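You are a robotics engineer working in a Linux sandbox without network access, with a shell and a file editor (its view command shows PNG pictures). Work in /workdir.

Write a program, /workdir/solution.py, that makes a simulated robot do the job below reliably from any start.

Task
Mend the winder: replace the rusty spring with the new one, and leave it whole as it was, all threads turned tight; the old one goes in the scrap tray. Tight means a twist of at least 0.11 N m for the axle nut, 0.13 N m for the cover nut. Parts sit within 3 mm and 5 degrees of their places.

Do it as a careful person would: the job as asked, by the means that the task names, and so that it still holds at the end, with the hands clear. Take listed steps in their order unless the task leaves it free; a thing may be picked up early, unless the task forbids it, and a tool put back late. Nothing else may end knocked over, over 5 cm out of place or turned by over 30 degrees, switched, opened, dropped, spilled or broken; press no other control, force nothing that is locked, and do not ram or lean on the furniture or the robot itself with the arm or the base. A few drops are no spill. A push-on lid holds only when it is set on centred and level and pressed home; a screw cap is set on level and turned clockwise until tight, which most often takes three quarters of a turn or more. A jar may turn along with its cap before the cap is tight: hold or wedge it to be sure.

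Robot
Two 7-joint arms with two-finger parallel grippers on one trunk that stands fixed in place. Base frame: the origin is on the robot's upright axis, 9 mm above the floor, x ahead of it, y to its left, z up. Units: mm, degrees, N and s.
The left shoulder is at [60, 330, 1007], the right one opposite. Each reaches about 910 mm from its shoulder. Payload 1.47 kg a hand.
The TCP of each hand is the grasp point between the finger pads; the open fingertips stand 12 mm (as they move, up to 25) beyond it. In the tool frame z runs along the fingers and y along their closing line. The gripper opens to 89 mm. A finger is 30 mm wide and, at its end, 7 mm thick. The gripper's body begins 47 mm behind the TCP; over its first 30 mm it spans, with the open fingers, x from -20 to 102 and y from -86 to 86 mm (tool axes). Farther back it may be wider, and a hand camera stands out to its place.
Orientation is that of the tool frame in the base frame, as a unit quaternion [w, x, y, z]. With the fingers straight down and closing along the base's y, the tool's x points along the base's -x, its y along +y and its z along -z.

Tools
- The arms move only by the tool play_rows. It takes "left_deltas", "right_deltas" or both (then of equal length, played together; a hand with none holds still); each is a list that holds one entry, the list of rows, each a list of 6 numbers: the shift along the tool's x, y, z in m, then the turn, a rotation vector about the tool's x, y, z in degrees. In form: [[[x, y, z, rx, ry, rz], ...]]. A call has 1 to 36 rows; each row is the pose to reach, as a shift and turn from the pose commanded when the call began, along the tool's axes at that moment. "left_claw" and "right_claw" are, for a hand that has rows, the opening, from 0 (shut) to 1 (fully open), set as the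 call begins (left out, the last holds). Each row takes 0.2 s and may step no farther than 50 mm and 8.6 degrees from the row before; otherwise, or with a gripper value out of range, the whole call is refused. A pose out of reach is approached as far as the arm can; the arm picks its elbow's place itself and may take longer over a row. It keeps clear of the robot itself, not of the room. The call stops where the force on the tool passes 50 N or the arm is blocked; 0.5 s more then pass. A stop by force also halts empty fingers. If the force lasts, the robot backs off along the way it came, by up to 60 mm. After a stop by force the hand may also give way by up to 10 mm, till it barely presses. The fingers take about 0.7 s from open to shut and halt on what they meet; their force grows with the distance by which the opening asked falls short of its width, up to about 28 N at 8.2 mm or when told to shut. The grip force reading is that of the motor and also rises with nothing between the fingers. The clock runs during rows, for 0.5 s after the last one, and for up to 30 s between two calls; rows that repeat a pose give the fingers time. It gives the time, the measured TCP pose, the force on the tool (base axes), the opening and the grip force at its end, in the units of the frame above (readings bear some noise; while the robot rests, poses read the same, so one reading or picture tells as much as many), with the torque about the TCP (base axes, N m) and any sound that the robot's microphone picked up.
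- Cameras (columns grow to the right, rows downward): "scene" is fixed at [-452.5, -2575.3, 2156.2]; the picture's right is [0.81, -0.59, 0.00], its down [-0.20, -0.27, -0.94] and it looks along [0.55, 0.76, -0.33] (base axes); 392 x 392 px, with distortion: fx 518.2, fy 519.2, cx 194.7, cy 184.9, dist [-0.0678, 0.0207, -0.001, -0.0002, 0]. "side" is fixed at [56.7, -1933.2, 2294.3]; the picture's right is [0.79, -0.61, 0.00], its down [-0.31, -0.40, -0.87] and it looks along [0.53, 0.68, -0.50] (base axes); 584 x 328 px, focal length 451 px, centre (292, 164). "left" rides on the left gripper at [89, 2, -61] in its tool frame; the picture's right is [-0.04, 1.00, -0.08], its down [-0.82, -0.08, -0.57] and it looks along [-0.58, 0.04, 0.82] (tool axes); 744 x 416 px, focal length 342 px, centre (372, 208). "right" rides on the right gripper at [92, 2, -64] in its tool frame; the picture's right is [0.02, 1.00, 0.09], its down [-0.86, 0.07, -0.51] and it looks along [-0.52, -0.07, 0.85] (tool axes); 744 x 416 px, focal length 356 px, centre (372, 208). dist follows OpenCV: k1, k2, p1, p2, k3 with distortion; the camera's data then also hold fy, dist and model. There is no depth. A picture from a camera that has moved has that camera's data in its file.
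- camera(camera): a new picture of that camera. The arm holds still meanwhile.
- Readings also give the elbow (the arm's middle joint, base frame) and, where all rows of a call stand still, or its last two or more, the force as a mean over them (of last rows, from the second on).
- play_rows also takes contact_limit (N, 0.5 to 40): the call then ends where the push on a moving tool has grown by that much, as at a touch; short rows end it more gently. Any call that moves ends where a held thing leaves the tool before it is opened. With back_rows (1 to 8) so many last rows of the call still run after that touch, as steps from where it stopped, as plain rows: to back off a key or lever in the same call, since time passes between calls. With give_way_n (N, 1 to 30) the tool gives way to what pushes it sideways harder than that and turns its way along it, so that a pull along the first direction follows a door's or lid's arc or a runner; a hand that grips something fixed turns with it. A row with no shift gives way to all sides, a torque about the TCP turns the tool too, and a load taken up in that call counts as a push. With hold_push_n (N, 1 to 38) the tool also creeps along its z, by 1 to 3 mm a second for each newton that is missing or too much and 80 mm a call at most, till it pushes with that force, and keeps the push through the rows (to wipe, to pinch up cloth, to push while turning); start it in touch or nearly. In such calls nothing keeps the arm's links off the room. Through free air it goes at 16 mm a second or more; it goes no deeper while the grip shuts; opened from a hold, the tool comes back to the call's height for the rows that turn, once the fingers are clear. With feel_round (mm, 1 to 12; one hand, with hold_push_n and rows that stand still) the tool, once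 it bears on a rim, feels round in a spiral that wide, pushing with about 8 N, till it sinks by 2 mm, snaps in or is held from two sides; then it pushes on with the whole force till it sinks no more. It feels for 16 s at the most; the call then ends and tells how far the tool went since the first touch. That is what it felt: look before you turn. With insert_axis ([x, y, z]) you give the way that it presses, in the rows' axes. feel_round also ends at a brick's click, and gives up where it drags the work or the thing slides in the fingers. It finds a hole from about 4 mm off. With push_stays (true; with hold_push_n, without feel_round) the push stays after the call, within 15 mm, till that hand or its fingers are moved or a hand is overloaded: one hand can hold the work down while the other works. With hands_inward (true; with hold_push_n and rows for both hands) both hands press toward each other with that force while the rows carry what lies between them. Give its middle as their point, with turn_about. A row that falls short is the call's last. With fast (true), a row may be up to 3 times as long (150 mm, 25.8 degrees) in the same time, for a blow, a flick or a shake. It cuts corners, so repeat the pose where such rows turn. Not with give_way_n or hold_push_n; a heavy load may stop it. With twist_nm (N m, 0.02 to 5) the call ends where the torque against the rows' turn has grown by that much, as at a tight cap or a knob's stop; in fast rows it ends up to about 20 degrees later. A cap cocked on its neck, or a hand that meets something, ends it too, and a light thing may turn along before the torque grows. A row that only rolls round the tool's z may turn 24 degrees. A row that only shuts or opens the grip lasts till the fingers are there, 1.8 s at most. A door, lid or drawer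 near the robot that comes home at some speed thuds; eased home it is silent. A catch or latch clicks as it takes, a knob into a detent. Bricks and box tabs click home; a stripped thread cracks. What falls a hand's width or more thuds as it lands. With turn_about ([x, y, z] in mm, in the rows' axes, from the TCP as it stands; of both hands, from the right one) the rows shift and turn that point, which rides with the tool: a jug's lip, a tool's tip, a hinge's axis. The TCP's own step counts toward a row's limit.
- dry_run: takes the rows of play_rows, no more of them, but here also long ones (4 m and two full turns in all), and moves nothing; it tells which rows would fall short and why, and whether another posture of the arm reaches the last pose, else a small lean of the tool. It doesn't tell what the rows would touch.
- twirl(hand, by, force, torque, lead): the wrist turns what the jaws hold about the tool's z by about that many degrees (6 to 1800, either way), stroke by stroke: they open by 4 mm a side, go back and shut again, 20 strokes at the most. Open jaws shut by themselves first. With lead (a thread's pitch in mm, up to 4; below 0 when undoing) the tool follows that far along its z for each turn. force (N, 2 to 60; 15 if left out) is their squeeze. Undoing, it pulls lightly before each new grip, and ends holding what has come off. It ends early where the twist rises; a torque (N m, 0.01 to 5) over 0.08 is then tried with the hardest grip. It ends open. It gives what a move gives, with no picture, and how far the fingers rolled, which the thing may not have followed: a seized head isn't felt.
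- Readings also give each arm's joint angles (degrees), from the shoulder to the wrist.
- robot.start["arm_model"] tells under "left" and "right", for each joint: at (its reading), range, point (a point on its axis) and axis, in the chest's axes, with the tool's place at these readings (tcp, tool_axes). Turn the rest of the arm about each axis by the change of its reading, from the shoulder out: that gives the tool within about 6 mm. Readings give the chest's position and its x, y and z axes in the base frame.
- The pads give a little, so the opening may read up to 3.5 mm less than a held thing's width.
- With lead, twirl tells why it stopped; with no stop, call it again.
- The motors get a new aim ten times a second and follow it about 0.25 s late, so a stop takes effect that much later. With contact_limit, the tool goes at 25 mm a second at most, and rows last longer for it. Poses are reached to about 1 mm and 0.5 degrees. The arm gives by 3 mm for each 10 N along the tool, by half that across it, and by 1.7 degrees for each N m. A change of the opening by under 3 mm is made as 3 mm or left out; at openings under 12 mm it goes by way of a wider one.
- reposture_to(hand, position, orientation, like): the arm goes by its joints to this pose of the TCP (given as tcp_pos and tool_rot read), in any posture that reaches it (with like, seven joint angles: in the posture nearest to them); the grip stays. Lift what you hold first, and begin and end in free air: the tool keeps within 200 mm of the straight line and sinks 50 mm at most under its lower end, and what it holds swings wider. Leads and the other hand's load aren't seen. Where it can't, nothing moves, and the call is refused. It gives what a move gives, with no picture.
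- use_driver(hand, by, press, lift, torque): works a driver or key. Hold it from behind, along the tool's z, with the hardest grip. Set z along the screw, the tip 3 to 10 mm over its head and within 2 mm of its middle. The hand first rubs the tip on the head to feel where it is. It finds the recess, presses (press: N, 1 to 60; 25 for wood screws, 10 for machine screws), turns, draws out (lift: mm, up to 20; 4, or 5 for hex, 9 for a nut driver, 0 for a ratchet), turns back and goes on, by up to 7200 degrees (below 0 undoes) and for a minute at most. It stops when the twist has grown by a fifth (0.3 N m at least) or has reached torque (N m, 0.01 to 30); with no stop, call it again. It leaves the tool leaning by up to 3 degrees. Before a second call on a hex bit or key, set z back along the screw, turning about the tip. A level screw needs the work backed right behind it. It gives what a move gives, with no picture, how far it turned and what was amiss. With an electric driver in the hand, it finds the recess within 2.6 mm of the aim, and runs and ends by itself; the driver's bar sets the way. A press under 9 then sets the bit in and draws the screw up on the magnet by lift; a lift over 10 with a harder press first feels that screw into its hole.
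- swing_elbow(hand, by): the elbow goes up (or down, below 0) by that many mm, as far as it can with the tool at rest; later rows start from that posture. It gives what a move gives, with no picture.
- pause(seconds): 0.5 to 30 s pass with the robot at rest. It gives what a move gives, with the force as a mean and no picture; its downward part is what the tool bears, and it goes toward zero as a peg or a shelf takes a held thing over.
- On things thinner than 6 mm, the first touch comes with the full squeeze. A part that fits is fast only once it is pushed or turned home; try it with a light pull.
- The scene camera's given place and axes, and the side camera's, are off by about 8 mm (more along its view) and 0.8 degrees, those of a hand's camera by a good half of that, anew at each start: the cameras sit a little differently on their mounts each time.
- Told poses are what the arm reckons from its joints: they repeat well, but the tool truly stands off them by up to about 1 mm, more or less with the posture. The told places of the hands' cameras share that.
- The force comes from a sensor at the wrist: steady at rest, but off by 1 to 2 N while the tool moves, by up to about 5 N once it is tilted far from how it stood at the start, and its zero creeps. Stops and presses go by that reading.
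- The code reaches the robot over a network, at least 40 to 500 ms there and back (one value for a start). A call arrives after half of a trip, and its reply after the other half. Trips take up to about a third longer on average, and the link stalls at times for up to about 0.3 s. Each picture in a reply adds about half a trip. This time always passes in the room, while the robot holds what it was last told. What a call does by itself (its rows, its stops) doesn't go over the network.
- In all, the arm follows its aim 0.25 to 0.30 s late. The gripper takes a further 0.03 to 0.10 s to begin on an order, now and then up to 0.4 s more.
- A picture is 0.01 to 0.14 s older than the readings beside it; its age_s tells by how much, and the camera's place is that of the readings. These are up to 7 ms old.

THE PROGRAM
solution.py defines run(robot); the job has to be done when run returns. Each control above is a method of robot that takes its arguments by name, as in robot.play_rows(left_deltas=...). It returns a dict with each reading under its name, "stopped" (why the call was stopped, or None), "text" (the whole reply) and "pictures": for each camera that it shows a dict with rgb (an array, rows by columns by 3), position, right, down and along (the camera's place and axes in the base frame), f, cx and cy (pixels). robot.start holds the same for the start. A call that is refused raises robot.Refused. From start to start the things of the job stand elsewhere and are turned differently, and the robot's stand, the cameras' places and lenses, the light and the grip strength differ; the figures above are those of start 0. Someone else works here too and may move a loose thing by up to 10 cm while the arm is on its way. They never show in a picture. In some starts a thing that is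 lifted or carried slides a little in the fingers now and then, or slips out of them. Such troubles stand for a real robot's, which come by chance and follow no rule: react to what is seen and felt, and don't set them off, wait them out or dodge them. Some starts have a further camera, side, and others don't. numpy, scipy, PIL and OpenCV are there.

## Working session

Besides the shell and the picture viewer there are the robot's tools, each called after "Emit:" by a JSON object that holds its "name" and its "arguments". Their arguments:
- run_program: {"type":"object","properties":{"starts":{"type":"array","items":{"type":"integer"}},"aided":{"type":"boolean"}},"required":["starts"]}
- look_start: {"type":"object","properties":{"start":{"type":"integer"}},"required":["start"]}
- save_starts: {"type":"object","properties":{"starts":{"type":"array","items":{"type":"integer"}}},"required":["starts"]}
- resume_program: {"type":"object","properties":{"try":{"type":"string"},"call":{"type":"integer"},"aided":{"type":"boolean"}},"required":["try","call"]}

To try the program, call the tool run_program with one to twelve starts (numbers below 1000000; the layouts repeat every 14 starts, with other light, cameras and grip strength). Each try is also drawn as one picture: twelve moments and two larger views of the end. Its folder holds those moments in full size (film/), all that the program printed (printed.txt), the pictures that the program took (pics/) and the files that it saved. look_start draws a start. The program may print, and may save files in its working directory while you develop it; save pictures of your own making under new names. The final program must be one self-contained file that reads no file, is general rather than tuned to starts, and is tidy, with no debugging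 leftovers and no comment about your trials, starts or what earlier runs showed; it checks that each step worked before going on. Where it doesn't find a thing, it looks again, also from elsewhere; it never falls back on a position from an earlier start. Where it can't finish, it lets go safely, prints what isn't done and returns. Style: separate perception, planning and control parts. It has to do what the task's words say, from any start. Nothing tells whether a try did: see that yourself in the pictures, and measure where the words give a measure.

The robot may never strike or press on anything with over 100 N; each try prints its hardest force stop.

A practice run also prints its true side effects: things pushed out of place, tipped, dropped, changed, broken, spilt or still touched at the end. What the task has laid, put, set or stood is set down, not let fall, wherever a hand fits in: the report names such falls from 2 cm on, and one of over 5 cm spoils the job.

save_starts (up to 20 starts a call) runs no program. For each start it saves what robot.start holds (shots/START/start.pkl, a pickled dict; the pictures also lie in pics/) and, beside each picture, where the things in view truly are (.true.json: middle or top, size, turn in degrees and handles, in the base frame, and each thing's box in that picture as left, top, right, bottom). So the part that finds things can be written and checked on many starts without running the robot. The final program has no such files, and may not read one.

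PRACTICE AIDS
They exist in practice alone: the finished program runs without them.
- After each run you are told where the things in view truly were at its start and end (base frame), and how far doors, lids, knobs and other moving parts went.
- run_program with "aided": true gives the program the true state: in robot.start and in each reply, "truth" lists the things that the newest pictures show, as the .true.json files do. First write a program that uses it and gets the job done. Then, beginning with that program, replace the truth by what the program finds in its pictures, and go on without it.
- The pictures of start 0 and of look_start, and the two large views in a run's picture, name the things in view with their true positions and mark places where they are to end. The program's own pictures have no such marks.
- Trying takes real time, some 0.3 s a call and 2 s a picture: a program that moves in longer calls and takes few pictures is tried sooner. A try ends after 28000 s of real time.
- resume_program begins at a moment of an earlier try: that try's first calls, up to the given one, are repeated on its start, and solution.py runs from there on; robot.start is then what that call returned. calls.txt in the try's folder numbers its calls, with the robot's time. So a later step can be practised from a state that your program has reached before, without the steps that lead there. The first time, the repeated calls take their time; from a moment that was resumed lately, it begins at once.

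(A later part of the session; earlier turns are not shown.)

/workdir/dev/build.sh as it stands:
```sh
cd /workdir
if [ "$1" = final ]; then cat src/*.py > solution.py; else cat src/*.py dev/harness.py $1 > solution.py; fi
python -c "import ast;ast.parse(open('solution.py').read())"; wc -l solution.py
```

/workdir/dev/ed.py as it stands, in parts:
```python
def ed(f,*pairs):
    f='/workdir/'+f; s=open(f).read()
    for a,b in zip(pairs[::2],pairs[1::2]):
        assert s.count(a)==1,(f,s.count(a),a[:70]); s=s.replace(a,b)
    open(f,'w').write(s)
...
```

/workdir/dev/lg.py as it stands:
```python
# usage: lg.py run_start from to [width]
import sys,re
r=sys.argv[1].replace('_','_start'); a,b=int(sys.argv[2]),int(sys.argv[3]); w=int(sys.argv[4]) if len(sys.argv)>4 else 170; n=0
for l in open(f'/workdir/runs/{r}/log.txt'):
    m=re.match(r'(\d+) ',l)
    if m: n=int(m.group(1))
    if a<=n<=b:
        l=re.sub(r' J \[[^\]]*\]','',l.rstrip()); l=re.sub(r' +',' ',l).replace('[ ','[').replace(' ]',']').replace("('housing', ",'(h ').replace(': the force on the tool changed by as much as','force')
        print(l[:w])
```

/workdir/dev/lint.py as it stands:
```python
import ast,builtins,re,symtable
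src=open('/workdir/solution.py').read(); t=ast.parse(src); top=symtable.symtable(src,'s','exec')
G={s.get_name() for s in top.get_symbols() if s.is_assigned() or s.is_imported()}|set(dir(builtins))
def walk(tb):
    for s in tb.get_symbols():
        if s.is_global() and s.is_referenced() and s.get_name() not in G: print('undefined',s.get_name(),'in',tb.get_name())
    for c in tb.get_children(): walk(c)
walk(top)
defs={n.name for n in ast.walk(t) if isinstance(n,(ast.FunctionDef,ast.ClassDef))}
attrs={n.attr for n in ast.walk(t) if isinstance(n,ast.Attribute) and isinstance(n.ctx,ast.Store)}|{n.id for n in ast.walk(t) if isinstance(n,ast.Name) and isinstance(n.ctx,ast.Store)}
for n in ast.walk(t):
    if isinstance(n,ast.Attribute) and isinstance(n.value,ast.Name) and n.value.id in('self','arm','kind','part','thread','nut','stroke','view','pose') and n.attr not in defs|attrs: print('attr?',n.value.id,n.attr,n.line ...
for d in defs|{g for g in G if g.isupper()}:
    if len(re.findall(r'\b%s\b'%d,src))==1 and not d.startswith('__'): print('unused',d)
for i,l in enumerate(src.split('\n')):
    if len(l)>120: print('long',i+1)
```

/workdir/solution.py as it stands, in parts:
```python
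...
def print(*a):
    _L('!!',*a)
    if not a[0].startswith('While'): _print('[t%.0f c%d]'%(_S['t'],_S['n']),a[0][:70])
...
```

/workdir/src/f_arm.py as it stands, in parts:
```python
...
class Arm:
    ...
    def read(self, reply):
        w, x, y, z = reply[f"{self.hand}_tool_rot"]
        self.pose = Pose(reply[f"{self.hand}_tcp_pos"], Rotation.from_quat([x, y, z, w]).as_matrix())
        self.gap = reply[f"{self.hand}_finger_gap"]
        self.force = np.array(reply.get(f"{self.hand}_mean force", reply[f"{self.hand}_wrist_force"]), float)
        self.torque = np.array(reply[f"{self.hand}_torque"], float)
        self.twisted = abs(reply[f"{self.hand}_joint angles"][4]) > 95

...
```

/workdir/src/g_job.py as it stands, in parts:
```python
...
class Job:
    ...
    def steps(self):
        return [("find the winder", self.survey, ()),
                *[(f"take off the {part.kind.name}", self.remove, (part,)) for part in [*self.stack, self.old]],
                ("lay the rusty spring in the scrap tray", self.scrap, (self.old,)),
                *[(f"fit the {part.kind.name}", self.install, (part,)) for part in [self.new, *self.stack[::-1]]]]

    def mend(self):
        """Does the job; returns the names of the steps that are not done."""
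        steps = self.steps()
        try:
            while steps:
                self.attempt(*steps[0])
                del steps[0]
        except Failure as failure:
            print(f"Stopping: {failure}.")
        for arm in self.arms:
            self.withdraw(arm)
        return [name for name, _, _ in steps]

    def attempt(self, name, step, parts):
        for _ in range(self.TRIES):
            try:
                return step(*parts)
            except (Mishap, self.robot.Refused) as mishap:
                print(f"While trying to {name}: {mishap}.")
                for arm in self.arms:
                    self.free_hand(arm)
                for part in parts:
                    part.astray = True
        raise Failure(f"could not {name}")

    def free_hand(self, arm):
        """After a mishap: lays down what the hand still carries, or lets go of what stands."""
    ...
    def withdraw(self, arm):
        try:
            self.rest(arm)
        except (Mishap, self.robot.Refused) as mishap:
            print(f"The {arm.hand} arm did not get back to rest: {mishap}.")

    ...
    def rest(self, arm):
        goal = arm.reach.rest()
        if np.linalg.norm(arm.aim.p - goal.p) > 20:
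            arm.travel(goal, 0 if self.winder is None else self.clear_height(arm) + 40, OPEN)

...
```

```bash
cd /workdir && for s in 224 230 231 233; do n=$(grep -B1 -m1 '!! While' runs/036_start$s/log.txt | head -1 | cut -d' ' -f1); python dev/lg.py 036_$s $((n-2)) $((n+7)) 165 | grep -v 'move<go<view_of\|free_hand'; echo; done
```

```text
110 t211 L swing<draw_off<unscrew [774.8 62.8 816.6] y34.7 l25.3 g19.5 F [-0.2 0.1 -0.3] Tz-0.02
111 t213 L swing<unscrew<remove [773.7 66.2 824.4] y-20.2 l25.1 g19.5 F [0.3 -0.1 0.4] Tz-0.03
 spot cover nut [596. 36.6 735.2]
112 t216 L move<go<lay_down [592.3 38.5 828.3] y-28.9 l25.1 g4.8 F [0.1 0.4 0.3] Tz-0.05 STOP 9 : the held thing left the tool; the commanded pose is now the measu
!! While trying to take off the cover nut: the cover nut slipped out.
114 PIC v012 view_of<find<remove (h [734.0, 126.0, 761.0], -88.0, 0)
116 PIC v013 view_of<find<remove (h [734.0, 126.0, 761.0], -88.0, 0)
 = search cover nut [597.1 37.7 734.1] y-101.7 l0.0 true [596. 38. 736.] y96 tilt 0 ERR [1.1 -0.3 -1.9]
## 3 take off the cover call 116 t 219.1 cpu 2
118 PIC v014 view_of<find<remove (h [734.0, 126.0, 761.0], -88.0, 0)
 = spot8 z751 cover [734.3 148.8 751.1] y-88.7 l0.0 true [733.6 148. 751.5] y-89 tilt 0 ERR [0.7 0.8 -0.4]
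119 t223 L move<go<straddle [734.4 148.4 839.] y1.7 l0.3 g50.8 F [-0.5 0.1 0.2] Tz0.00

125 t276 L grip<close_on<pick [736.3 139.8 803.9] y3.6 l0.2 g42.0 F [0.1 -0.8 0.] Tz0.02
126 t277 L slide<draw_up<pick [735.7 139.8 818.7] y3.6 l0.2 g42.0 F [0.2 -0.3 -0.9] Tz0.00
 spot cover [736.1 317.2 737.9]
127 t280 L move<go<lay_down [737.2 317.3 845.2] y3.6 l0.1 g26.5 F [-0.1 -0.8 0.] Tz0.01 STOP 10 : the held thing left the tool; the commanded pose is now the meas
!! While trying to take off the cover: the cover slipped out.
129 PIC v014 view_of<find<remove (h [737.0, 118.0, 763.0], -87.0, 0)
131 PIC v015 view_of<find<remove (h [737.0, 118.0, 763.0], -87.0, 0)
 = search cover [736.2 314.6 738.1] y-88.1 l0.0 true [736.2 315. 737.5] y-88 tilt 0 ERR [-0. -0.3 0.6]
## 4 take off the axle nut call 131 t 284.8 cpu 6
133 PIC v016 view_of<find<remove (h [737.0, 118.0, 763.0], -87.0, 0)
 = spot8 z780 axle nut [736.3 139.8 779.7] y0.0 l0.0 true [736. 140. 780.5] y-87 tilt 0 ERR [0.3 -0.2 -0.8]
134 t294 L move<go<straddle [736. 139.7 835.4] y0.1 l0.3 g32.3 F [0.5 -0.3 0.] Tz-0.01

453 t844 L grip<close_on<pick [572.7 165. 768.7] y6.9 l0.3 g19.2 F [0.9 0.2 0.8] Tz0.01
454 t845 L slide<draw_up<pick [572.5 164.7 779.1] y6.9 l0.3 g19.2 F [0.6 0.2 0.8] Tz-0.02
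455 t847 L move<go<put_on [637.6 134.9 832.] y1.9 l0.4 g5.3 F [0.7 0.2 1.] Tz0.00 STOP 8 : the held thing left the tool; the commanded pose is now the measu
!! While trying to fit the cover nut: the cover nut slipped out.
459 PIC v049 view_of<find<install (h [709.0, 66.0, 767.0], -83.0, 0)
461 PIC v050 view_of<find<install (h [709.0, 66.0, 767.0], -83.0, 0)
 = search cover nut [624.3 159.5 737.5] y-4.7 l2.6 true [624. 159. 742.] y72 tilt 180 ERR [0.3 0.5 -4.5]
 grip L 1 y-3 t0 room5.9
 grip L 1 y-3 t0 room5.9
462 t856 L move<go<straddle [624.3 159.1 814.3] y-3.3 l0.1 g28.8 F [0.7 0.6 1.2] Tz0.00

163 t336 L grip<close_on<pick [741.9 144.8 803.5] y6.3 l0.2 g38.8 F [-0.1 0.4 -0.1] Tz0.00
164 t337 L grip<close_on<pick [741.9 144.8 803.5] y6.3 l0.2 g30.0 F [-0.1 0.2 -0.1] Tz0.00
165 t339 L slide<draw_up<pick [742. 144.7 826.6] y6.3 l0.2 g14.8 F [-0.4 0.5 -0.1] Tz0.00 STOP 5 : the held thing left the tool; the commanded pose is now the measu
!! While trying to take off the reel: the reel slipped out.
169 PIC v018 view_of<find<remove (h [745.0, 123.0, 771.0], -83.0, 0)
171 PIC v019 view_of<find<remove (h [745.0, 123.0, 771.0], -83.0, 0)
 = search reel [742.3 145.1 762.3] y-83.4 l0.0 true [743. 145. 762.] y-84 tilt 0 ERR [-0.7 0.1 0.3]
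 = winder winder housing [741.9 144.9 745.7] y-83.4 l0.0 true [742.3 144.8 746.] y-83 tilt 0 ERR [-0.4 0. -0.3]
172 t348 L move<go<straddle [742.2 144.5 832.9] y6.7 l0.1 g38.4 F [-0.2 0.1 -0.1] Tz0.00
```

```bash
cd /workdir && python - <<'EOF'
import sys; sys.path.insert(0,'dev')
from ed import *
ed('src/g_job.py',"""        return [("find the winder", self.survey, ()),
                *[(f"take off the {part.kind.name}", self.remove, (part,)) for part in [*self.stack, self.old]],
                ("lay the rusty spring in the scrap tray", self.scrap, (self.old,)),
                *[(f"fit the {part.kind.name}", self.install, (part,)) for part in [self.new, *self.stack[::-1]]]]
""","""        return [("find the winder", self.survey, ()),
                *[(f"take off the {part.kind.name}", self.remove, (part,)) for part in [*self.stack, self.old]],
                ("lay the rusty spring in the scrap tray", self.scrap, (self.old,)),
                *[(f"fit the {part.kind.name}", self.install, (part,)) for part in [self.new, *self.stack[::-1]]],
                ("see that the rusty spring is still in the tray", self.scrap, (self.old,))]
""",
"""        except Failure as failure:
            print(f"Stopping: {failure}.")
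        for arm in self.arms:
            self.withdraw(arm)
""","""        except (Failure, self.robot.Refused) as failure:
            print(f"Stopping: {failure}.")
        finally:
            for arm in self.arms:
                self.withdraw(arm)
""",
"""        try:
            self.rest(arm)
""","""        try:
            self.free_hand(arm)
            self.rest(arm)
""")
EOF
sh dev/build.sh final && python dev/lint.py; grep -n -i 'truth\|trial\|start [0-9]\|debug\|open(\|TODO\|earlier run' solution.py; awk 'length>120' solution.py | wc -l; sed -n 1,115p src/d_find.py
```

```text
1890 solution.py
unused run
0
MOUNT_SPREAD = (3, 3, 5, 0.3, 0.3, 0.3)


def mount_from_fingers(view):
    """How far the camera sits off its told place, by the look of the open fingers."""
    outline = finger_outline(view.gap)
    for start in sorted(itertools.product((0, -5, 5), (0, -5, 5), (0, -8, 8)), key=np.linalg.norm):
        start = np.array([*start, 0, 0, 0], float)
        x, support, visible = fit_edges(lambda by: [(view.remounted(start + by), outline, view.tool)],
                                        MOUNT_SPREAD, (20, 12, 8, 5, 3, 2))
        if support > 0.85 and visible > 0.5:
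            return start + x
    return None


def mount_from_cover(views, mount, cover):
    """Refines the camera's place and the cover's together, over views from several sides."""
    masked = [view.without_fingers() for view in views]

    def scene(by):
        fingers = [(view.remounted(mount + by[:6]), finger_outline(view.gap), view.tool) for view in views]
        return fingers + [(view.remounted(mount + by[:6]), COVER_TOP, cover.nudged(by[6:])) for view in masked]

    x, support, _ = fit_edges(scene, (1, 1, 1, 0.3, 0.3, 0.3, 3, 3, 3, 0, 0, 2), (5, 3, 2, 2))
    return mount + x[:6], Sighting(cover.nudged(x[6:]), support, 1.0)


def tints(colours):
    """Redness, blueness and lightness, as logarithms."""
    red, green, blue = np.moveaxis(2 * np.log(np.maximum(colours, 20)), -1, 0)
    return np.stack([red - green, blue - green, green], axis=-1)


def board_tint(view):
    """The tint of the wooden board in this view: that of its most orange large part."""
    seen = tints(view.image[::4, ::4]).reshape(-1, 3)
    warm = seen[(seen[:, 0] > 0) & (seen[:, 0] < 0.5) & (seen[:, 1] < -0.1) & (seen[:, 2] > 9.6)]
    if len(warm) < 100:
        return np.median(seen, axis=0)
    depth = warm[:, 0] - warm[:, 1]
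    return np.median(warm[depth > np.percentile(depth, 90) - 0.2], axis=0)


class TopView:
    """A view redrawn as from straight above, true to scale at the height of its centre.

    Its tints are taken against the board's, which undoes the camera's colour cast.
    """

    def __init__(self, view, centre, span, cell):
        steps = np.arange(-round(span / cell), round(span / cell) + 1) * cell
        x, y = np.meshgrid(steps, steps)
        self.points = np.stack([x, y, 0 * x], axis=-1) + centre
        self.cell = cell
        pixels = view.project(self.points)
        self.seen = view.shows(pixels)
        self.colours = view.colours(pixels)
        self.tints = tints(self.colours) - board_tint(view)

    def boxes(self, mask, least_area):
        """The middle, length, width and heading of the box round each patch of a mask."""
        mask = cv2.morphologyEx((mask & self.seen).astype(np.uint8), cv2.MORPH_OPEN, np.ones((3, 3), np.uint8))
        for contour in cv2.findContours(mask, cv2.RETR_EXTERNAL, cv2.CHAIN_APPROX_SIMPLE)[0]:
            if cv2.contourArea(contour) * self.cell ** 2 > least_area:
                (x, y), (a, b), angle = cv2.minAreaRect(contour)
                middle = self.points[0, 0] + np.array([x, y, 0]) * self.cell
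                yield middle, max(a, b) * self.cell, min(a, b) * self.cell, angle + (0 if a > b else 90)


def best_of(sightings, support, visible, near=None):
    """The pose of the best sighting that is good enough, or None; one that is near a given point counts for more."""

    def merit(one):
        return one.support - (0 if near is None else min(0.25, 0.05 * apart(one.pose.p, near)))

    good = [one for one in sightings if one.support > support and one.visible > visible]
    return max(good, key=merit).pose if good else None


def spot_cover(view):
    """The pose of the cover, wherever it lies in the view; its size gives its height."""
    depth = 250.0
    top = TopView(view, view.on_level(view.centre, view.camera.p[2] - depth), 420, 1.5)
    red, blue, light = np.moveaxis(top.tints, -1, 0)
    sightings = []
    for least_light in (0.15, 0.0):
        for middle, length, width, yaw in top.boxes((red > -0.32) & (blue > 0.11) & (light > least_light), 2500):
            if 1.15 < length / width < 1.65:
                middle = view.camera.p + (middle - view.camera.p) * 258 / (length + width)
                for turn in (0, 180):
                    guess = Pose.level(middle, yaw + turn) @ Pose((-MIDDLE, 0, -23))
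                    sightings.append(fit_pose([view], COVER_TOP, guess, (8, 8, 15, 0, 0, 4), (14, 9, 6, 4, 2.5, 2)))
    return best_of(sightings, 0.7, 0.7)


def tray_mask(view):
    return (tints(view.image)[..., 0] - board_tint(view)[0] > TRAY_REDNESS) & (view.clear > 0)


def shows_tray(view, pose):
    """Whether the tray, of which little may be seen, stands at this pose."""
    view = view.without_fingers()
    sighting = fit_silhouette(view, tray_mask(view), TRAY, pose)
    return sighting.support > 0.8 and apart(sighting.pose.p, pose.p) < 8


def spot_tray(view, level):
    """The pose of the red tray, which stands on the board, at the height level, or beside it."""
    view = view.without_fingers()
    red = tray_mask(view)
    top = TopView(view, view.on_level(view.centre, level + 20), 380, 1.5)
    boxes = [box for box in top.boxes(top.tints[..., 0] > TRAY_REDNESS, 2500) if box[1] < 150]
    for z, visible in ((level, 0.3), (level - BOARD_THICKNESS, 0.8)):
        pose = best_of([fit_silhouette(view, red, TRAY, Pose.level((*middle[:2], z), yaw + turn))
                        for middle, _, _, yaw in boxes for turn in (0, -30, 30)], 0.9, visible)
```

```bash
cd /workdir && sed -n '/^def is_overturned/,/^def measure_held/p;/^class BoardMap/,$p' src/d_find.py; sed -n '118,$p' src/e_plan.py
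```

```text
def is_overturned(view, kind, guess):
    """Whether a close view shows a nut the other way up than its kind says."""
    view = view.without_fingers()

    def support(side):
        starts = [Pose(point - guess.axis * side.face[2], guess.R) for _, point in round_marks(view, side, guess.p, 10)]
        fits = [fit_pose([view], side.outline, start, (2, 2, 2, 3, 3, 0)) for start in [guess, *starts]]
        return max(fit.support for fit in fits) + 0.12 * side.on_head  # the collar's edge is faint

    return kind in OVERTURNED and support(OVERTURNED[kind]) > max(0.65, support(kind))


def specks(view, near, span):
    """The patches, of about a nut's size, that are bluer than all round them, as (score, point)."""
    top = TopView(view, near, span, 1.5)
    blueness = cv2.GaussianBlur(top.tints[..., 1] - top.tints[..., 0], (0, 0), 4)
    xx, yy, xy = (cv2.Sobel(blueness, -1, *order) for order in ((2, 0), (0, 2), (1, 1)))
    window = np.ones((9, 9), np.uint8)
    score = -(xx + yy + np.hypot(xx - yy, 2 * xy)) * cv2.erode(top.seen.astype(np.uint8), window)
    peaks = (score > 0.01) & (score == cv2.dilate(score, window))
    return sorted(zip(score[peaks], top.points[peaks]), key=lambda mark: -mark[0])[:20]


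def triangulate(views, marks, level):
    """The places over the bench at which the rays of two views through their marks meet, the best first."""
    places = []
    for pair in sorted(itertools.product(*marks), key=lambda pair: -pair[0][0] - pair[1][0]):
        rays = [point - view.camera.p for view, (_, point) in zip(views, pair)]
        across = [np.eye(3) - np.outer(ray, ray) / (ray @ ray) for ray in rays]
        place = np.linalg.lstsq(sum(across), sum(a @ view.camera.p for a, view in zip(across, views)), rcond=None)[0]
        miss = np.linalg.norm(across[0] @ (place - views[0].camera.p))
        if miss < 2 and -20 < place[2] - level < 95 and all(np.linalg.norm(place - other) > 5 for other in places):
            places.append(place)
    return places


def fit_toppled(views, kind, middle):
    """The best fit of a nut that lies on its side with the middle of its knob near a point."""
    half = np.mean(kind.drums[-1][1:])
    drums = np.array(kind.drums) - (0, half, half)

    def fit(pose):
        for reaches in ((7, 5, 3), (2, 2)):
            outlines = [turned_outline(drums, pose.inverse() @ view.camera.p) for view in views]
            x, support, visible = fit_edges(lambda by: [(*sight, pose.nudged(by)) for sight in zip(views, outlines)],
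                                            (2, 2, 4, 10, 10, 12), reaches)
            pose = pose.nudged(x)
        return Sighting(pose, support, visible)

    fits = sorted((fit(Pose(middle, rotation(UP * bearing) @ rotation((0, lean, 0))))
                   for bearing in range(0, 360, 30) for lean in (90, 55)), key=lambda one: -one.support)
    fits += [fit(one.pose @ Pose(R=rotation((turn, 0, 0)))) for one in fits[:2] for turn in (0, 180)]
    best = max(fits, key=lambda one: one.support)
    chance = max(0.0, np.median([one.support for one in fits]) - 0.5)  # any outline fits a fine pattern
    return Sighting(best.pose @ Pose(-UP * half), best.support - chance, best.visible)


def search_toppled(views, kind, near, others, least_support):
    """The pose of a nut that two views show on its side somewhere round near, or None."""
    middles = [middle for middle in triangulate(views, [specks(view, near + UP * 10, 190) for view in views], near[2])
               if all(np.linalg.norm(middle - other) > 26 for other in others)]
    sightings = [fit_toppled(views, kind, middle) for middle in middles[:12]]
    return best_of([one for one in sightings if one.pose.lean > TOPPLED], max(least_support, 0.66), 0.6)


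def search(views, kind, near, others, least_support):
    """The pose of a part that two views show somewhere round near, at any height and maybe askew, or None."""
    views = [view.without_fingers() for view in views]
    marks = [[mark for z in (0, 20, 42) for mark in round_marks(view, kind, near.p + UP * z, 190, others, 0.05)]
             for view in views]
    faces = triangulate(views, marks, near.p[2])

    def fits(tilts, turns, tip):
        spread = (3, 3, 6, tip, tip, 10 if kind is COVER else 0)
        reaches = (4, 3, 2, 2) if kind.thread else (12, 8, 6, 4, 2.5, 2)
        guesses = [Pose(face, rotation(tilt) @ rotation(UP * (near.yaw + turn)))
                   for face in faces[:4] for tilt in tilts for turn in turns]
        return [fit_pose(views, about_face, guess, spread, reaches) for guess in guesses]

    about_face = kind.outline - kind.face[2] * np.eye(11)[2]
    turns = (0, -15, 15, -30, 30) if kind is COVER else (0,)
    tilts = [rotation(UP * bearing) @ (tilt, 0, 0) for tilt in (14, 34) for bearing in range(tilt, 360, 60)]
    upright = fits([np.zeros(3)], turns, 0)
    askew = [] if best_of(upright, 0.88, 0.6) else fits(tilts, turns, 12)
    for sighting in askew:
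        sighting.support -= 0.05
    pose = best_of(upright + [one for one in askew if one.pose.lean < 50], least_support, 0.6)
    if pose is not None:
        return pose @ Pose(-UP * kind.face[2])
    if kind.drums:
        return search_toppled(views, kind, near.p, others, least_support)
    return spot_cover(views[-1]) if kind is COVER else None


def measure_rise(view, kind, seat):
    """How high over its seat a part stands on its pin, or None. The view has to be a slanting one."""
    view = view.without_fingers()
    pose = best_of([fit_pose([view], kind.outline, seat.raised(z), (0.15, 0.15, 3, 0, 0, 0), (3, 2, 2))
                    for z in (0, 3, 6, 10)], 0.5, 0.5)
    return None if pose is None else pose.p[2] - seat.p[2]


def measure_held(view, kind, expected):
class BoardMap:
    """Where the board round the winder was bare when it was last seen, and where it ever was."""
    CELL, SPAN = 3.0, 420

    def __init__(self, view, centre):
        self.centre = centre
        self.points = TopView(view, centre, self.SPAN, self.CELL).points
        self.bare = np.zeros(self.points.shape[:2], bool)
        self.wood = self.bare.copy()
        self.update(view)

    def update(self, view):
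        top = TopView(view.without_fingers(3), self.centre, self.SPAN, self.CELL)
        red, blue, light = np.moveaxis(top.tints, -1, 0)
        wood = ((abs(red) < 0.1) & (abs(blue) < 0.13) & (light > -0.45)).astype(np.uint8)
        steep = top.seen & (apart(self.points, view.camera.p) < 1.2 * (view.camera.p[2] - self.centre[2]))
        self.bare[steep] = cv2.medianBlur(wood, 3)[steep] > 0
        self.wood |= self.bare

    def under(self, *solids):
        """The cells under convex solids."""
        covered = np.zeros(self.bare.shape, np.uint8)
        for solid in solids:
            cells = np.round((solid - self.points[0, 0])[:, :2] / self.CELL).astype(np.int32)
            cv2.fillConvexPoly(covered, cv2.convexHull(cells), 1)
        return covered > 0


def nearby(obstacles, point):
    distances = apart(obstacles, point)
    return obstacles[distances < distances.min() + 130]


def clearance(tool, gap, obstacles, floor):
    """The room round the open hand: to the nearest obstacle point, or below 0 where it dips under the floor."""
    ribs = [((-14, 14), sorted((s * gap / 2, s * (gap / 2 + 12))), (-20, fingertip(gap) - 8)) for s in (1, -1)]
    boxes = np.array([*finger_boxes(gap), *ribs, HAND_BODY])
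    lowest = min((tool @ list(itertools.product(*box)))[:, 2].min() for box in boxes)
    if lowest < floor - 0.5:
        return lowest - floor
    local = (tool.inverse() @ obstacles)[:, None]
    return np.maximum(boxes[..., 0] - local, local - boxes[..., 1]).max(2).min()


@dataclass
class Grip:
    cost: float
    yaw: float
    tilt: float
    room: float


def plan_grip(reach, obstacles, floor, kind, pose, liked_yaw, least_tilt):
    """The best way to grip a loose part: upright, with room for the fingers and near a yaw. Or None."""
    grips, obstacles = [], nearby(obstacles, pose.p)
    for turn, tilt in itertools.product(range(-180, 180, 10), TILTS):
        yaw = wrapped(liked_yaw + turn)
        tool = grasp_askew(kind, pose, yaw, tilt)
        if tilt >= least_tilt and reach.suits(tool):
            room = clearance(tool, kind.width + 2 * FINGER_ROOM, obstacles, floor)
            grips.append(Grip((tilt + tool.lean) / 2 + abs(turn) / 10 + max(0.0, 6 - room) ** 2, yaw, tilt, room))
    return min(grips, key=lambda grip: grip.cost, default=None)


@dataclass
class Shove:
    """A level stroke of the shut fingertips, against a part or bearing on its top."""
    start: Pose
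    way: np.ndarray
    on_top: bool


def free_ways(obstacles, kind, pose, distances):
    """The level shifts by which a round part can slide without meeting anything."""
    middle = pose @ (UP * kind.height / 2)
    obstacles = obstacles[obstacles[:, 2] > kind.solid(pose, 0)[:, 2].min() + 3]
    least = np.minimum(apart(obstacles, middle) - 1, kind.radius + 1)
    ways = [rotation(UP * bearing) @ (distance, 0, 0) for distance in distances for bearing in range(0, 360, 15)]
    return [way for way in ways if all((apart(obstacles, middle + way * k / 8) > least).all() for k in range(9))]


def plan_shove(reach, obstacles, point, way, on_top):
    """The most upright shove from a point that leaves the fingers room, or None."""
    obstacles = nearby(obstacles, point)
    for tilt, ahead, aside, turn in itertools.product(TILTS[::2], (0, 11, -11), (0, 5, -5), range(90, 450, 15)):
        tool = poke(point, heading(way) + turn, tilt) @ Pose((0 if tilt else ahead, aside, 0))
        if reach.suits(tool) and all(clearance(tool.shifted(way * k / 4), 0, obstacles, 0) > 1 for k in range(5)):
            return Shove(tool, way, on_top)
    return None


def plan_righting(reach, obstacles, kind, pose):
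    """A shove that tips a lying nut onto its collar, or else pushes it, low down, to where it may be. Or None."""
    for way in sorted(free_ways(obstacles, kind, pose, [16]), key=lambda way: way @ pose.axis):
        along = way / np.linalg.norm(way)
        height = kind.radius * (0.5 if along @ pose.axis < -0.6 else -0.4)
        start = pose @ (UP * kind.height / 2) + UP * height - 30 * along
        shove = plan_shove(reach, obstacles, start, 42 * along, False)
        if shove is not None:
            return shove
    return None


def plan_freeing(reach, obstacles, kind, pose):
    """A shove that drags a part by its top to where the fingers have room round it, or None."""
    ways = free_ways(obstacles, kind, pose, (15, 30, 45))
    for way in sorted(ways, key=lambda way: -min(kind.radius + 25, apart(obstacles, pose.p + way).min()))[:20]:
        shove = plan_shove(reach, obstacles, pose @ (UP * kind.height), way, True)
        grip = shove and plan_grip(reach, obstacles, 0, kind, pose.shifted(way), 0, 0)
        if grip and grip.room > 3:
            return shove
    return None


def footprint(kind, yaw):
    """The cells of the board's map that a part and the fingers round it need."""
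    steps = np.arange(-42, 43) * BoardMap.CELL
    x, y = np.meshgrid(steps, steps)
    if kind is COVER:
        along, across, _ = np.moveaxis(np.stack([x, y, 0 * x], axis=-1) @ rotation(UP * yaw), -1, 0)
        return ((abs(along - MIDDLE) < 75 + 12) & (abs(across) < 54 + 12)).astype(np.uint8)
    return (np.hypot(x, y) < max(kind.radius + 12, kind.width / 2 + 24)).astype(np.uint8)


def plan_spot(board, free, reachable, kind, later, yaw, toward):
    """A spot for a part among the free and reachable cells of the board and near a point, or None.

    Room is left for the larger ones among the kinds that are to be laid down later.
    """
    free = free.astype(np.uint8)
    larger = sorted((other for other in later if other.radius > kind.radius + 5), key=lambda other: -other.radius)
    for each in larger + [kind]:
        needed = footprint(each, yaw)
        fits = (cv2.erode(free, needed, borderValue=0) > 0) & reachable
        if not fits.any():
            continue
        distances = apart(board.points, toward if each is kind else board.centre)
        cell = np.unravel_index(np.where(fits, distances, np.inf).argmin(), fits.shape)
        if each is kind:
            return board.points[cell].copy()
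        taken = np.zeros_like(free)
        taken[cell] = 1
        free[cv2.dilate(taken, needed[::-1, ::-1]) > 0] = 0
    return None


def plan_tumble(board, free, reach, obstacles, kind, hold):
    """The tool's pose that lays a held nut on its side at the near edge of the board, or None."""
    reachable = reach.covers(kind, board.points, 0)
    for aside in sorted(range(0, 500, 30), key=lambda aside: abs(aside - 350)):
        toward = reach.shoulder - (0, math.copysign(aside, reach.shoulder[1]), 0)
        foot = plan_spot(board, free, reachable, NEW_SPRING, [], 0, toward)
        if foot is not None:
            axes = tool_axes(reach.bearing(foot), 78)
            tool = Pose(foot + UP * 17 - axes @ (hold @ (UP * kind.height / 2)), axes)
            if clearance(tool, OPEN, obstacles, 0) > 5:
                return tool
    return None


def carrying(tool, held, foot, yaw=None):
    """The tool's pose, at this yaw, that stands the held part upright on foot.

    held is the part's pose while the tool is at tool.
    """
    turn = tipping(held.axis).T
    upright = Pose(foot + turn @ (tool.p - held.p), turn @ tool.R)
    return upright if yaw is None else upright.swung(yaw - upright.yaw, foot)
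```

```bash
cd /workdir && sh dev/build.sh final && cp solution.py dev/solution_v2.py && md5sum solution.py && tail -12 solution.py
```

```text
1890 solution.py
79468fe2e170151de6b1c40f1fc5b24a  solution.py
            if most >= torque or turns_freely:
                break
            arm.relieve(free_force, 3)
        return most


def run(robot):
    left_undone = Job(robot).mend()
    if left_undone:
        print("Not done: " + "; ".join(left_undone) + ".")
    else:
        print("The winder is mended and the rusty spring is in the scrap tray.")
```

Emit:
{"name": "run_program", "arguments": {"starts": [300,301,302,303,304,305,306,307,308,309,310,311]}}

```text
start 300: the program ran to its end; ended at 1187 s after 521 calls; force stops 0; side effects: none; picture: runs/037_start300/film.png
truly, at the start (base frame, mm): new spring middle [645.0, 82.0, 744.0], turned 133.0 degrees; winder cover middle [737.0, 119.0, 775.0], turned -87.0 degrees; cover nut middle [692.0, 178.0, 783.0], turned -87.0 degrees; cover nut middle [782.0, 59.0, 784.0], turned -8.0 degrees; winder scrap top [756.0, -132.0, 742.0], turned -88.0 degrees; winder work board middle [697.0, 116.0, 735.0], turned -87.0 degrees
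truly, at the end (base frame, mm): new spring middle [735.0, 141.0, 748.0], turned 163.0 degrees; winder cover middle [735.0, 120.0, 775.0], turned -87.0 degrees; cover nut middle [691.0, 179.0, 783.0], turned -47.0 degrees; cover nut middle [780.0, 60.0, 783.0], turned -152.0 degrees; rusty spring middle [754.0, -132.0, 748.0], turned -88.0 degrees; winder scrap top [755.0, -132.0, 742.0], turned -88.0 degrees; scrap tray middle [755.0, -132.0, 750.0], turned -88.0 degrees; winder work board middle [696.0, 117.0, 735.0], turned -86.0 degrees; winder housing middle [736.0, 119.0, 763.0], turned -87.0 degrees
While trying to fit the axle nut: the fingers missed the axle nut.
The winder is mended and the rusty spring is in the scrap tray.

start 301: the program ran to its end; ended at 1039 s after 528 calls; force stops 0; side effects: none; picture: runs/037_start301/film.png
truly, at the start (base frame, mm): new spring middle [725.0, -87.0, 748.0], turned 164.0 degrees; winder cover middle [708.0, 65.0, 779.0], turned -83.0 degrees; cover nut middle [660.0, 122.0, 788.0], turned -34.0 degrees; cover nut middle [756.0, 9.0, 787.0], turned -83.0 degrees; winder scrap top [752.0, -179.0, 746.0], turned 12.0 degrees; winder work board middle [669.0, 61.0, 739.0], turned -83.0 degrees; scrap tray middle [752.0, -179.0, 754.0], turned 12.0 degrees; winder housing middle [708.0, 65.0, 767.0], turned -83.0 degrees
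truly, at the end (base frame, mm): new spring middle [705.0, 87.0, 752.0], turned 164.0 degrees; winder cover middle [707.0, 66.0, 779.0], turned -83.0 degrees; cover nut middle [660.0, 122.0, 787.0], turned 74.0 degrees; cover nut middle [756.0, 8.0, 787.0], turned -141.0 degrees; rusty spring middle [752.0, -180.0, 752.0], turned -78.0 degrees; winder scrap top [752.0, -180.0, 746.0], turned 12.0 degrees; scrap tray middle [752.0, -180.0, 754.0], turned 12.0 degrees; winder housing middle [708.0, 65.0, 767.0], turned -83.0 degrees; winder work board middle [668.0, 61.0, 739.0], turned -83.0 degrees
The winder is mended and the rusty spring is in the scrap tray.

start 302: the program ran to its end; ended at 978 s after 489 calls; force stops 0; side effects: none; picture: runs/037_start302/film.png
truly, at the start (base frame, mm): new spring middle [766.0, 13.0, 748.0], turned 176.0 degrees; winder cover middle [736.0, 135.0, 780.0], turned -94.0 degrees; cover nut middle [699.0, 199.0, 788.0], turned -58.0 degrees; cover nut middle [773.0, 70.0, 788.0], turned -92.0 degrees; winder scrap top [685.0, -117.0, 746.0], turned 164.0 degrees; scrap tray middle [685.0, -117.0, 754.0], turned 164.0 degrees; winder work board middle [696.0, 137.0, 739.0], turned -94.0 degrees; winder housing middle [736.0, 135.0, 767.0], turned -94.0 degrees
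truly, at the end (base frame, mm): new spring middle [737.0, 156.0, 752.0], turned -161.0 degrees; winder cover middle [735.0, 135.0, 780.0], turned -94.0 degrees; cover nut middle [700.0, 200.0, 787.0], turned 79.0 degrees; cover nut middle [772.0, 70.0, 787.0], turned 88.0 degrees; rusty spring middle [686.0, -118.0, 752.0], turned -101.0 degrees; winder scrap top [685.0, -117.0, 746.0], turned 164.0 degrees; scrap tray middle [685.0, -117.0, 754.0], turned 164.0 degrees; winder work board middle [696.0, 137.0, 739.0], turned -94.0 degrees; winder housing middle [736.0, 135.0, 767.0], turned -94.0 degrees
The winder is mended and the rusty spring is in the scrap tray.

start 303: the program ran to its end; ended at 1060 s after 547 calls; force stops 0; side effects: none; picture: runs/037_start303/film.png
truly, at the start (base frame, mm): new spring middle [624.0, 75.0, 752.0], turned -121.0 degrees; winder cover middle [745.0, 123.0, 784.0], turned -83.0 degrees; cover nut middle [697.0, 180.0, 792.0], turned 61.0 degrees; cover nut middle [793.0, 67.0, 791.0], turned 52.0 degrees; winder scrap top [744.0, -140.0, 750.0], turned 168.0 degrees
truly, at the end (base frame, mm): new spring middle [741.0, 143.0, 756.0], turned -172.0 degrees; winder cover middle [744.0, 120.0, 783.0], turned -84.0 degrees; cover nut middle [697.0, 178.0, 791.0], turned 180.0 degrees; cover nut middle [792.0, 64.0, 791.0], turned -89.0 degrees; rusty spring middle [743.0, -141.0, 756.0], turned -103.0 degrees; winder scrap top [743.0, -141.0, 750.0], turned 168.0 degrees; scrap tray middle [743.0, -141.0, 758.0], turned 168.0 degrees; winder work board middle [704.0, 117.0, 743.0], turned -83.0 degrees; winder housing middle [744.0, 121.0, 771.0], turned -84.0 degrees
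The winder is mended and the rusty spring is in the scrap tray.

start 304: the program ran to its end; ended at 1004 s after 515 calls; force stops 0; side effects: none; picture: runs/037_start304/film.png
truly, at the start (base frame, mm): new spring middle [792.0, -5.0, 742.0], turned -175.0 degrees; winder cover middle [728.0, 117.0, 773.0], turned -95.0 degrees; cover nut middle [692.0, 183.0, 781.0], turned 130.0 degrees; cover nut middle [764.0, 52.0, 782.0], turned 47.0 degrees; winder scrap top [678.0, -137.0, 740.0], turned -5.0 degrees; scrap tray middle [678.0, -137.0, 748.0], turned -5.0 degrees; winder work board middle [688.0, 121.0, 733.0], turned -95.0 degrees; winder housing middle [728.0, 117.0, 761.0], turned -95.0 degrees
truly, at the end (base frame, mm): new spring middle [730.0, 139.0, 746.0], turned 179.0 degrees; winder cover middle [727.0, 117.0, 773.0], turned -95.0 degrees; cover nut middle [692.0, 182.0, 781.0], turned -94.0 degrees; cover nut middle [763.0, 52.0, 781.0], turned -120.0 degrees; rusty spring middle [679.0, -138.0, 746.0], turned -95.0 degrees; winder scrap top [678.0, -138.0, 740.0], turned -5.0 degrees; scrap tray middle [678.0, -138.0, 748.0], turned -5.0 degrees; winder work board middle [688.0, 120.0, 733.0], turned -95.0 degrees; winder housing middle [728.0, 117.0, 761.0], turned -95.0 degrees
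While trying to fit the cover nut: the cover nut is not to be seen where it was.
The winder is mended and the rusty spring is in the scrap tray.

start 305: the program ran to its end; ended at 990 s after 514 calls; force stops 0; side effects: none; picture: runs/037_start305/film.png
truly, at the start (base frame, mm): new spring middle [694.0, -20.0, 758.0], turned 87.0 degrees; winder cover middle [723.0, 113.0, 789.0], turned -88.0 degrees; cover nut middle [680.0, 173.0, 797.0], turned -88.0 degrees; cover nut middle [766.0, 53.0, 798.0], turned 100.0 degrees; winder scrap top [732.0, -128.0, 756.0], turned 104.0 degrees; scrap tray middle [732.0, -128.0, 764.0], turned 104.0 degrees; winder work board middle [683.0, 112.0, 749.0], turned -88.0 degrees; winder housing middle [723.0, 113.0, 777.0], turned -88.0 degrees
truly, at the end (base frame, mm): new spring middle [722.0, 135.0, 762.0], turned 85.0 degrees; winder cover middle [723.0, 113.0, 789.0], turned -88.0 degrees; cover nut middle [681.0, 174.0, 797.0], turned -37.0 degrees; cover nut middle [766.0, 52.0, 797.0], turned -22.0 degrees; rusty spring middle [733.0, -129.0, 762.0], turned -74.0 degrees; winder scrap top [732.0, -129.0, 756.0], turned 104.0 degrees; scrap tray middle [732.0, -129.0, 764.0], turned 104.0 degrees; winder work board middle [683.0, 111.0, 749.0], turned -88.0 degrees; winder housing middle [723.0, 113.0, 777.0], turned -88.0 degrees
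The winder is mended and the rusty spring is in the scrap tray.

start 306: the program ran to its end; ended at 1166 s after 511 calls; force stops 0; side effects: none; picture: runs/037_start306/film.png
truly, at the start (base frame, mm): new spring middle [697.0, -52.0, 759.0], turned -119.0 degrees; winder cover middle [734.0, 114.0, 790.0], turned -87.0 degrees; cover nut middle [689.0, 173.0, 798.0], turned 9.0 degrees; cover nut middle [778.0, 54.0, 799.0], turned 3.0 degrees; winder scrap top [748.0, -140.0, 757.0], turned 19.0 degrees; winder work board middle [694.0, 111.0, 750.0], turned -87.0 degrees; winder housing middle [734.0, 114.0, 778.0], turned -87.0 degrees
truly, at the end (base frame, mm): new spring middle [732.0, 137.0, 763.0], turned -117.0 degrees; winder cover middle [732.0, 115.0, 790.0], turned -87.0 degrees; cover nut middle [689.0, 174.0, 798.0], turned 143.0 degrees; cover nut middle [777.0, 54.0, 798.0], turned 177.0 degrees; rusty spring middle [745.0, -139.0, 763.0], turned -71.0 degrees; winder scrap top [747.0, -139.0, 757.0], turned 19.0 degrees; scrap tray middle [747.0, -139.0, 765.0], turned 19.0 degrees; winder work board middle [693.0, 112.0, 750.0], turned -87.0 degrees; winder housing middle [733.0, 114.0, 778.0], turned -87.0 degrees
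The winder is mended and the rusty spring is in the scrap tray.

start 307: the program ran to its end; ended at 993 s after 522 calls; force stops 0; side effects: none; picture: runs/037_start307/film.png
truly, at the start (base frame, mm): new spring middle [662.0, -58.0, 746.0], turned 169.0 degrees; winder cover middle [715.0, 73.0, 778.0], turned -93.0 degrees; cover nut middle [677.0, 137.0, 786.0], turned -109.0 degrees; cover nut middle [753.0, 9.0, 787.0], turned -128.0 degrees; winder scrap top [713.0, -182.0, 744.0], turned 50.0 degrees; scrap tray middle [713.0, -182.0, 752.0], turned 50.0 degrees; winder work board middle [675.0, 75.0, 737.0], turned -93.0 degrees; winder housing middle [715.0, 73.0, 765.0], turned -93.0 degrees
truly, at the end (base frame, mm): new spring middle [716.0, 94.0, 750.0], turned 166.0 degrees; winder cover middle [714.0, 73.0, 778.0], turned -93.0 degrees; cover nut middle [678.0, 137.0, 785.0], turned 24.0 degrees; cover nut middle [752.0, 8.0, 785.0], turned 58.0 degrees; rusty spring middle [713.0, -182.0, 750.0], turned -40.0 degrees; winder scrap top [713.0, -183.0, 744.0], turned 50.0 degrees; scrap tray middle [713.0, -183.0, 752.0], turned 50.0 degrees; winder work board middle [675.0, 75.0, 737.0], turned -93.0 degrees; winder housing middle [715.0, 73.0, 765.0], turned -93.0 degrees
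The winder is mended and the rusty spring is in the scrap tray.

start 308: the program ran to its end; ended at 998 s after 515 calls; force stops 0; side effects: none; picture: runs/037_start308/film.png
truly, at the start (base frame, mm): new spring middle [815.0, -34.0, 742.0], turned -58.0 degrees; winder cover middle [734.0, 125.0, 773.0], turned -88.0 degrees; cover nut middle [691.0, 186.0, 781.0], turned -88.0 degrees; cover nut middle [776.0, 64.0, 781.0], turned 180.0 degrees; winder scrap top [733.0, -119.0, 740.0], turned 111.0 degrees; scrap tray middle [733.0, -119.0, 748.0], turned 111.0 degrees; winder work board middle [694.0, 124.0, 733.0], turned -88.0 degrees; winder housing middle [734.0, 125.0, 761.0], turned -88.0 degrees
truly, at the end (base frame, mm): new spring middle [733.0, 148.0, 746.0], turned -42.0 degrees; winder cover middle [734.0, 126.0, 773.0], turned -89.0 degrees; cover nut middle [692.0, 187.0, 781.0], turned -39.0 degrees; cover nut middle [776.0, 64.0, 781.0], turned 24.0 degrees; rusty spring middle [734.0, -120.0, 746.0], turned -68.0 degrees; winder scrap top [733.0, -120.0, 740.0], turned 111.0 degrees; winder work board middle [694.0, 124.0, 733.0], turned -88.0 degrees; winder housing middle [734.0, 126.0, 761.0], turned -89.0 degrees; scrap tray middle [733.0, -120.0, 748.0], turned 111.0 degrees
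The winder is mended and the rusty spring is in the scrap tray.

start 309: the program ran to its end; ended at 976 s after 534 calls; force stops 0; side effects: none; picture: runs/037_start309/film.png
truly, at the start (base frame, mm): new spring middle [654.0, -68.0, 758.0], turned -44.0 degrees; winder cover middle [730.0, 93.0, 789.0], turned -88.0 degrees; cover nut middle [687.0, 154.0, 797.0], turned -88.0 degrees; cover nut middle [773.0, 33.0, 797.0], turned -88.0 degrees; winder scrap top [719.0, -175.0, 756.0], turned -83.0 degrees; scrap tray middle [719.0, -175.0, 764.0], turned -83.0 degrees; winder work board middle [690.0, 92.0, 749.0], turned -88.0 degrees; winder housing middle [730.0, 93.0, 777.0], turned -88.0 degrees
truly, at the end (base frame, mm): new spring middle [729.0, 116.0, 762.0], turned -44.0 degrees; winder cover middle [730.0, 95.0, 789.0], turned -88.0 degrees; cover nut middle [688.0, 155.0, 797.0], turned -27.0 degrees; cover nut middle [773.0, 33.0, 797.0], turned -165.0 degrees; rusty spring middle [722.0, -175.0, 762.0], turned -84.0 degrees; winder scrap top [719.0, -175.0, 756.0], turned -83.0 degrees; scrap tray middle [719.0, -175.0, 764.0], turned -83.0 degrees; winder work board middle [690.0, 92.0, 749.0], turned -88.0 degrees; winder housing middle [730.0, 94.0, 777.0], turned -88.0 degrees
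While trying to fit the new spring: the new spring is not to be seen where it was.
The winder is mended and the rusty spring is in the scrap tray.

start 310: the program ran to its end; ended at 1046 s after 512 calls; force stops 0; side effects: none; picture: runs/037_start310/film.png
truly, at the start (base frame, mm): new spring middle [705.0, -38.0, 753.0], turned 76.0 degrees; winder cover middle [726.0, 116.0, 785.0], turned -89.0 degrees; cover nut middle [683.0, 177.0, 792.0], turned -89.0 degrees; cover nut middle [768.0, 55.0, 794.0], turned 174.0 degrees; winder scrap top [705.0, -140.0, 751.0], turned 7.0 degrees; scrap tray middle [705.0, -140.0, 759.0], turned 7.0 degrees; winder work board middle [685.0, 115.0, 744.0], turned -89.0 degrees; winder housing middle [726.0, 116.0, 773.0], turned -89.0 degrees
truly, at the end (base frame, mm): new spring middle [725.0, 139.0, 757.0], turned 75.0 degrees; winder cover middle [724.0, 117.0, 785.0], turned -89.0 degrees; cover nut middle [683.0, 178.0, 792.0], turned -39.0 degrees; cover nut middle [767.0, 55.0, 792.0], turned 12.0 degrees; rusty spring middle [706.0, -138.0, 757.0], turned -83.0 degrees; winder scrap top [704.0, -139.0, 751.0], turned 7.0 degrees; scrap tray middle [704.0, -139.0, 759.0], turned 7.0 degrees; winder work board middle [685.0, 116.0, 744.0], turned -89.0 degrees; winder housing middle [725.0, 117.0, 773.0], turned -89.0 degrees
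The winder is mended and the rusty spring is in the scrap tray.

start 311: the program ran to its end; ended at 1053 s after 493 calls; force stops 0; side effects: none; picture: runs/037_start311/film.png
truly, at the start (base frame, mm): new spring middle [640.0, 1.0, 759.0], turned 97.0 degrees; winder cover middle [736.0, 146.0, 791.0], turned -92.0 degrees; cover nut middle [697.0, 209.0, 799.0], turned 32.0 degrees; cover nut middle [774.0, 82.0, 799.0], turned 173.0 degrees; winder scrap top [819.0, -114.0, 757.0], turned 152.0 degrees; scrap tray middle [819.0, -114.0, 765.0], turned 152.0 degrees
truly, at the end (base frame, mm): new spring middle [736.0, 167.0, 763.0], turned 97.0 degrees; winder cover middle [735.0, 146.0, 790.0], turned -93.0 degrees; rusty spring middle [818.0, -116.0, 763.0], turned -117.0 degrees; winder scrap top [818.0, -116.0, 757.0], turned 152.0 degrees; winder work board middle [696.0, 147.0, 750.0], turned -92.0 degrees; winder housing middle [736.0, 145.0, 778.0], turned -93.0 degrees; scrap tray middle [818.0, -116.0, 765.0], turned 152.0 degrees
The winder is mended and the rusty spring is in the scrap tray.
```

```bash
cd /workdir && ls runs/037_start311/pics | tail -8; cat > dev/endpics.py <<'EOF'
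import glob,cv2,sys,numpy as np
run,back=sys.argv[1],[int(a) for a in sys.argv[2:]]
for b in back:
    ims=[]
    for r in sorted(glob.glob(f'runs/{run}_*')):
        fs=sorted(f for f in glob.glob(r+'/pics/*') if f.endswith(('png','jpg')))
        extra=3*('cover nut' in open(r+'/printed.txt').read() and b>3)
        im=cv2.resize(cv2.imread(fs[-b-extra])[::-1,::-1],(496,277)); cv2.putText(im,r[-3:],(5,20),0,.7,(0,0,255),2); ims.append(im)
    cv2.imwrite(f'view/e{b}.png',np.vstack([np.hstack(ims[i:i+3]) for i in range(0,12,3)]))
EOF
python dev/endpics.py 037 2 14
```

```text
486_left.json
486_left.png
493_left.json
493_left.png
546_left.json
546_left.png
548_left.json
548_left.png
```

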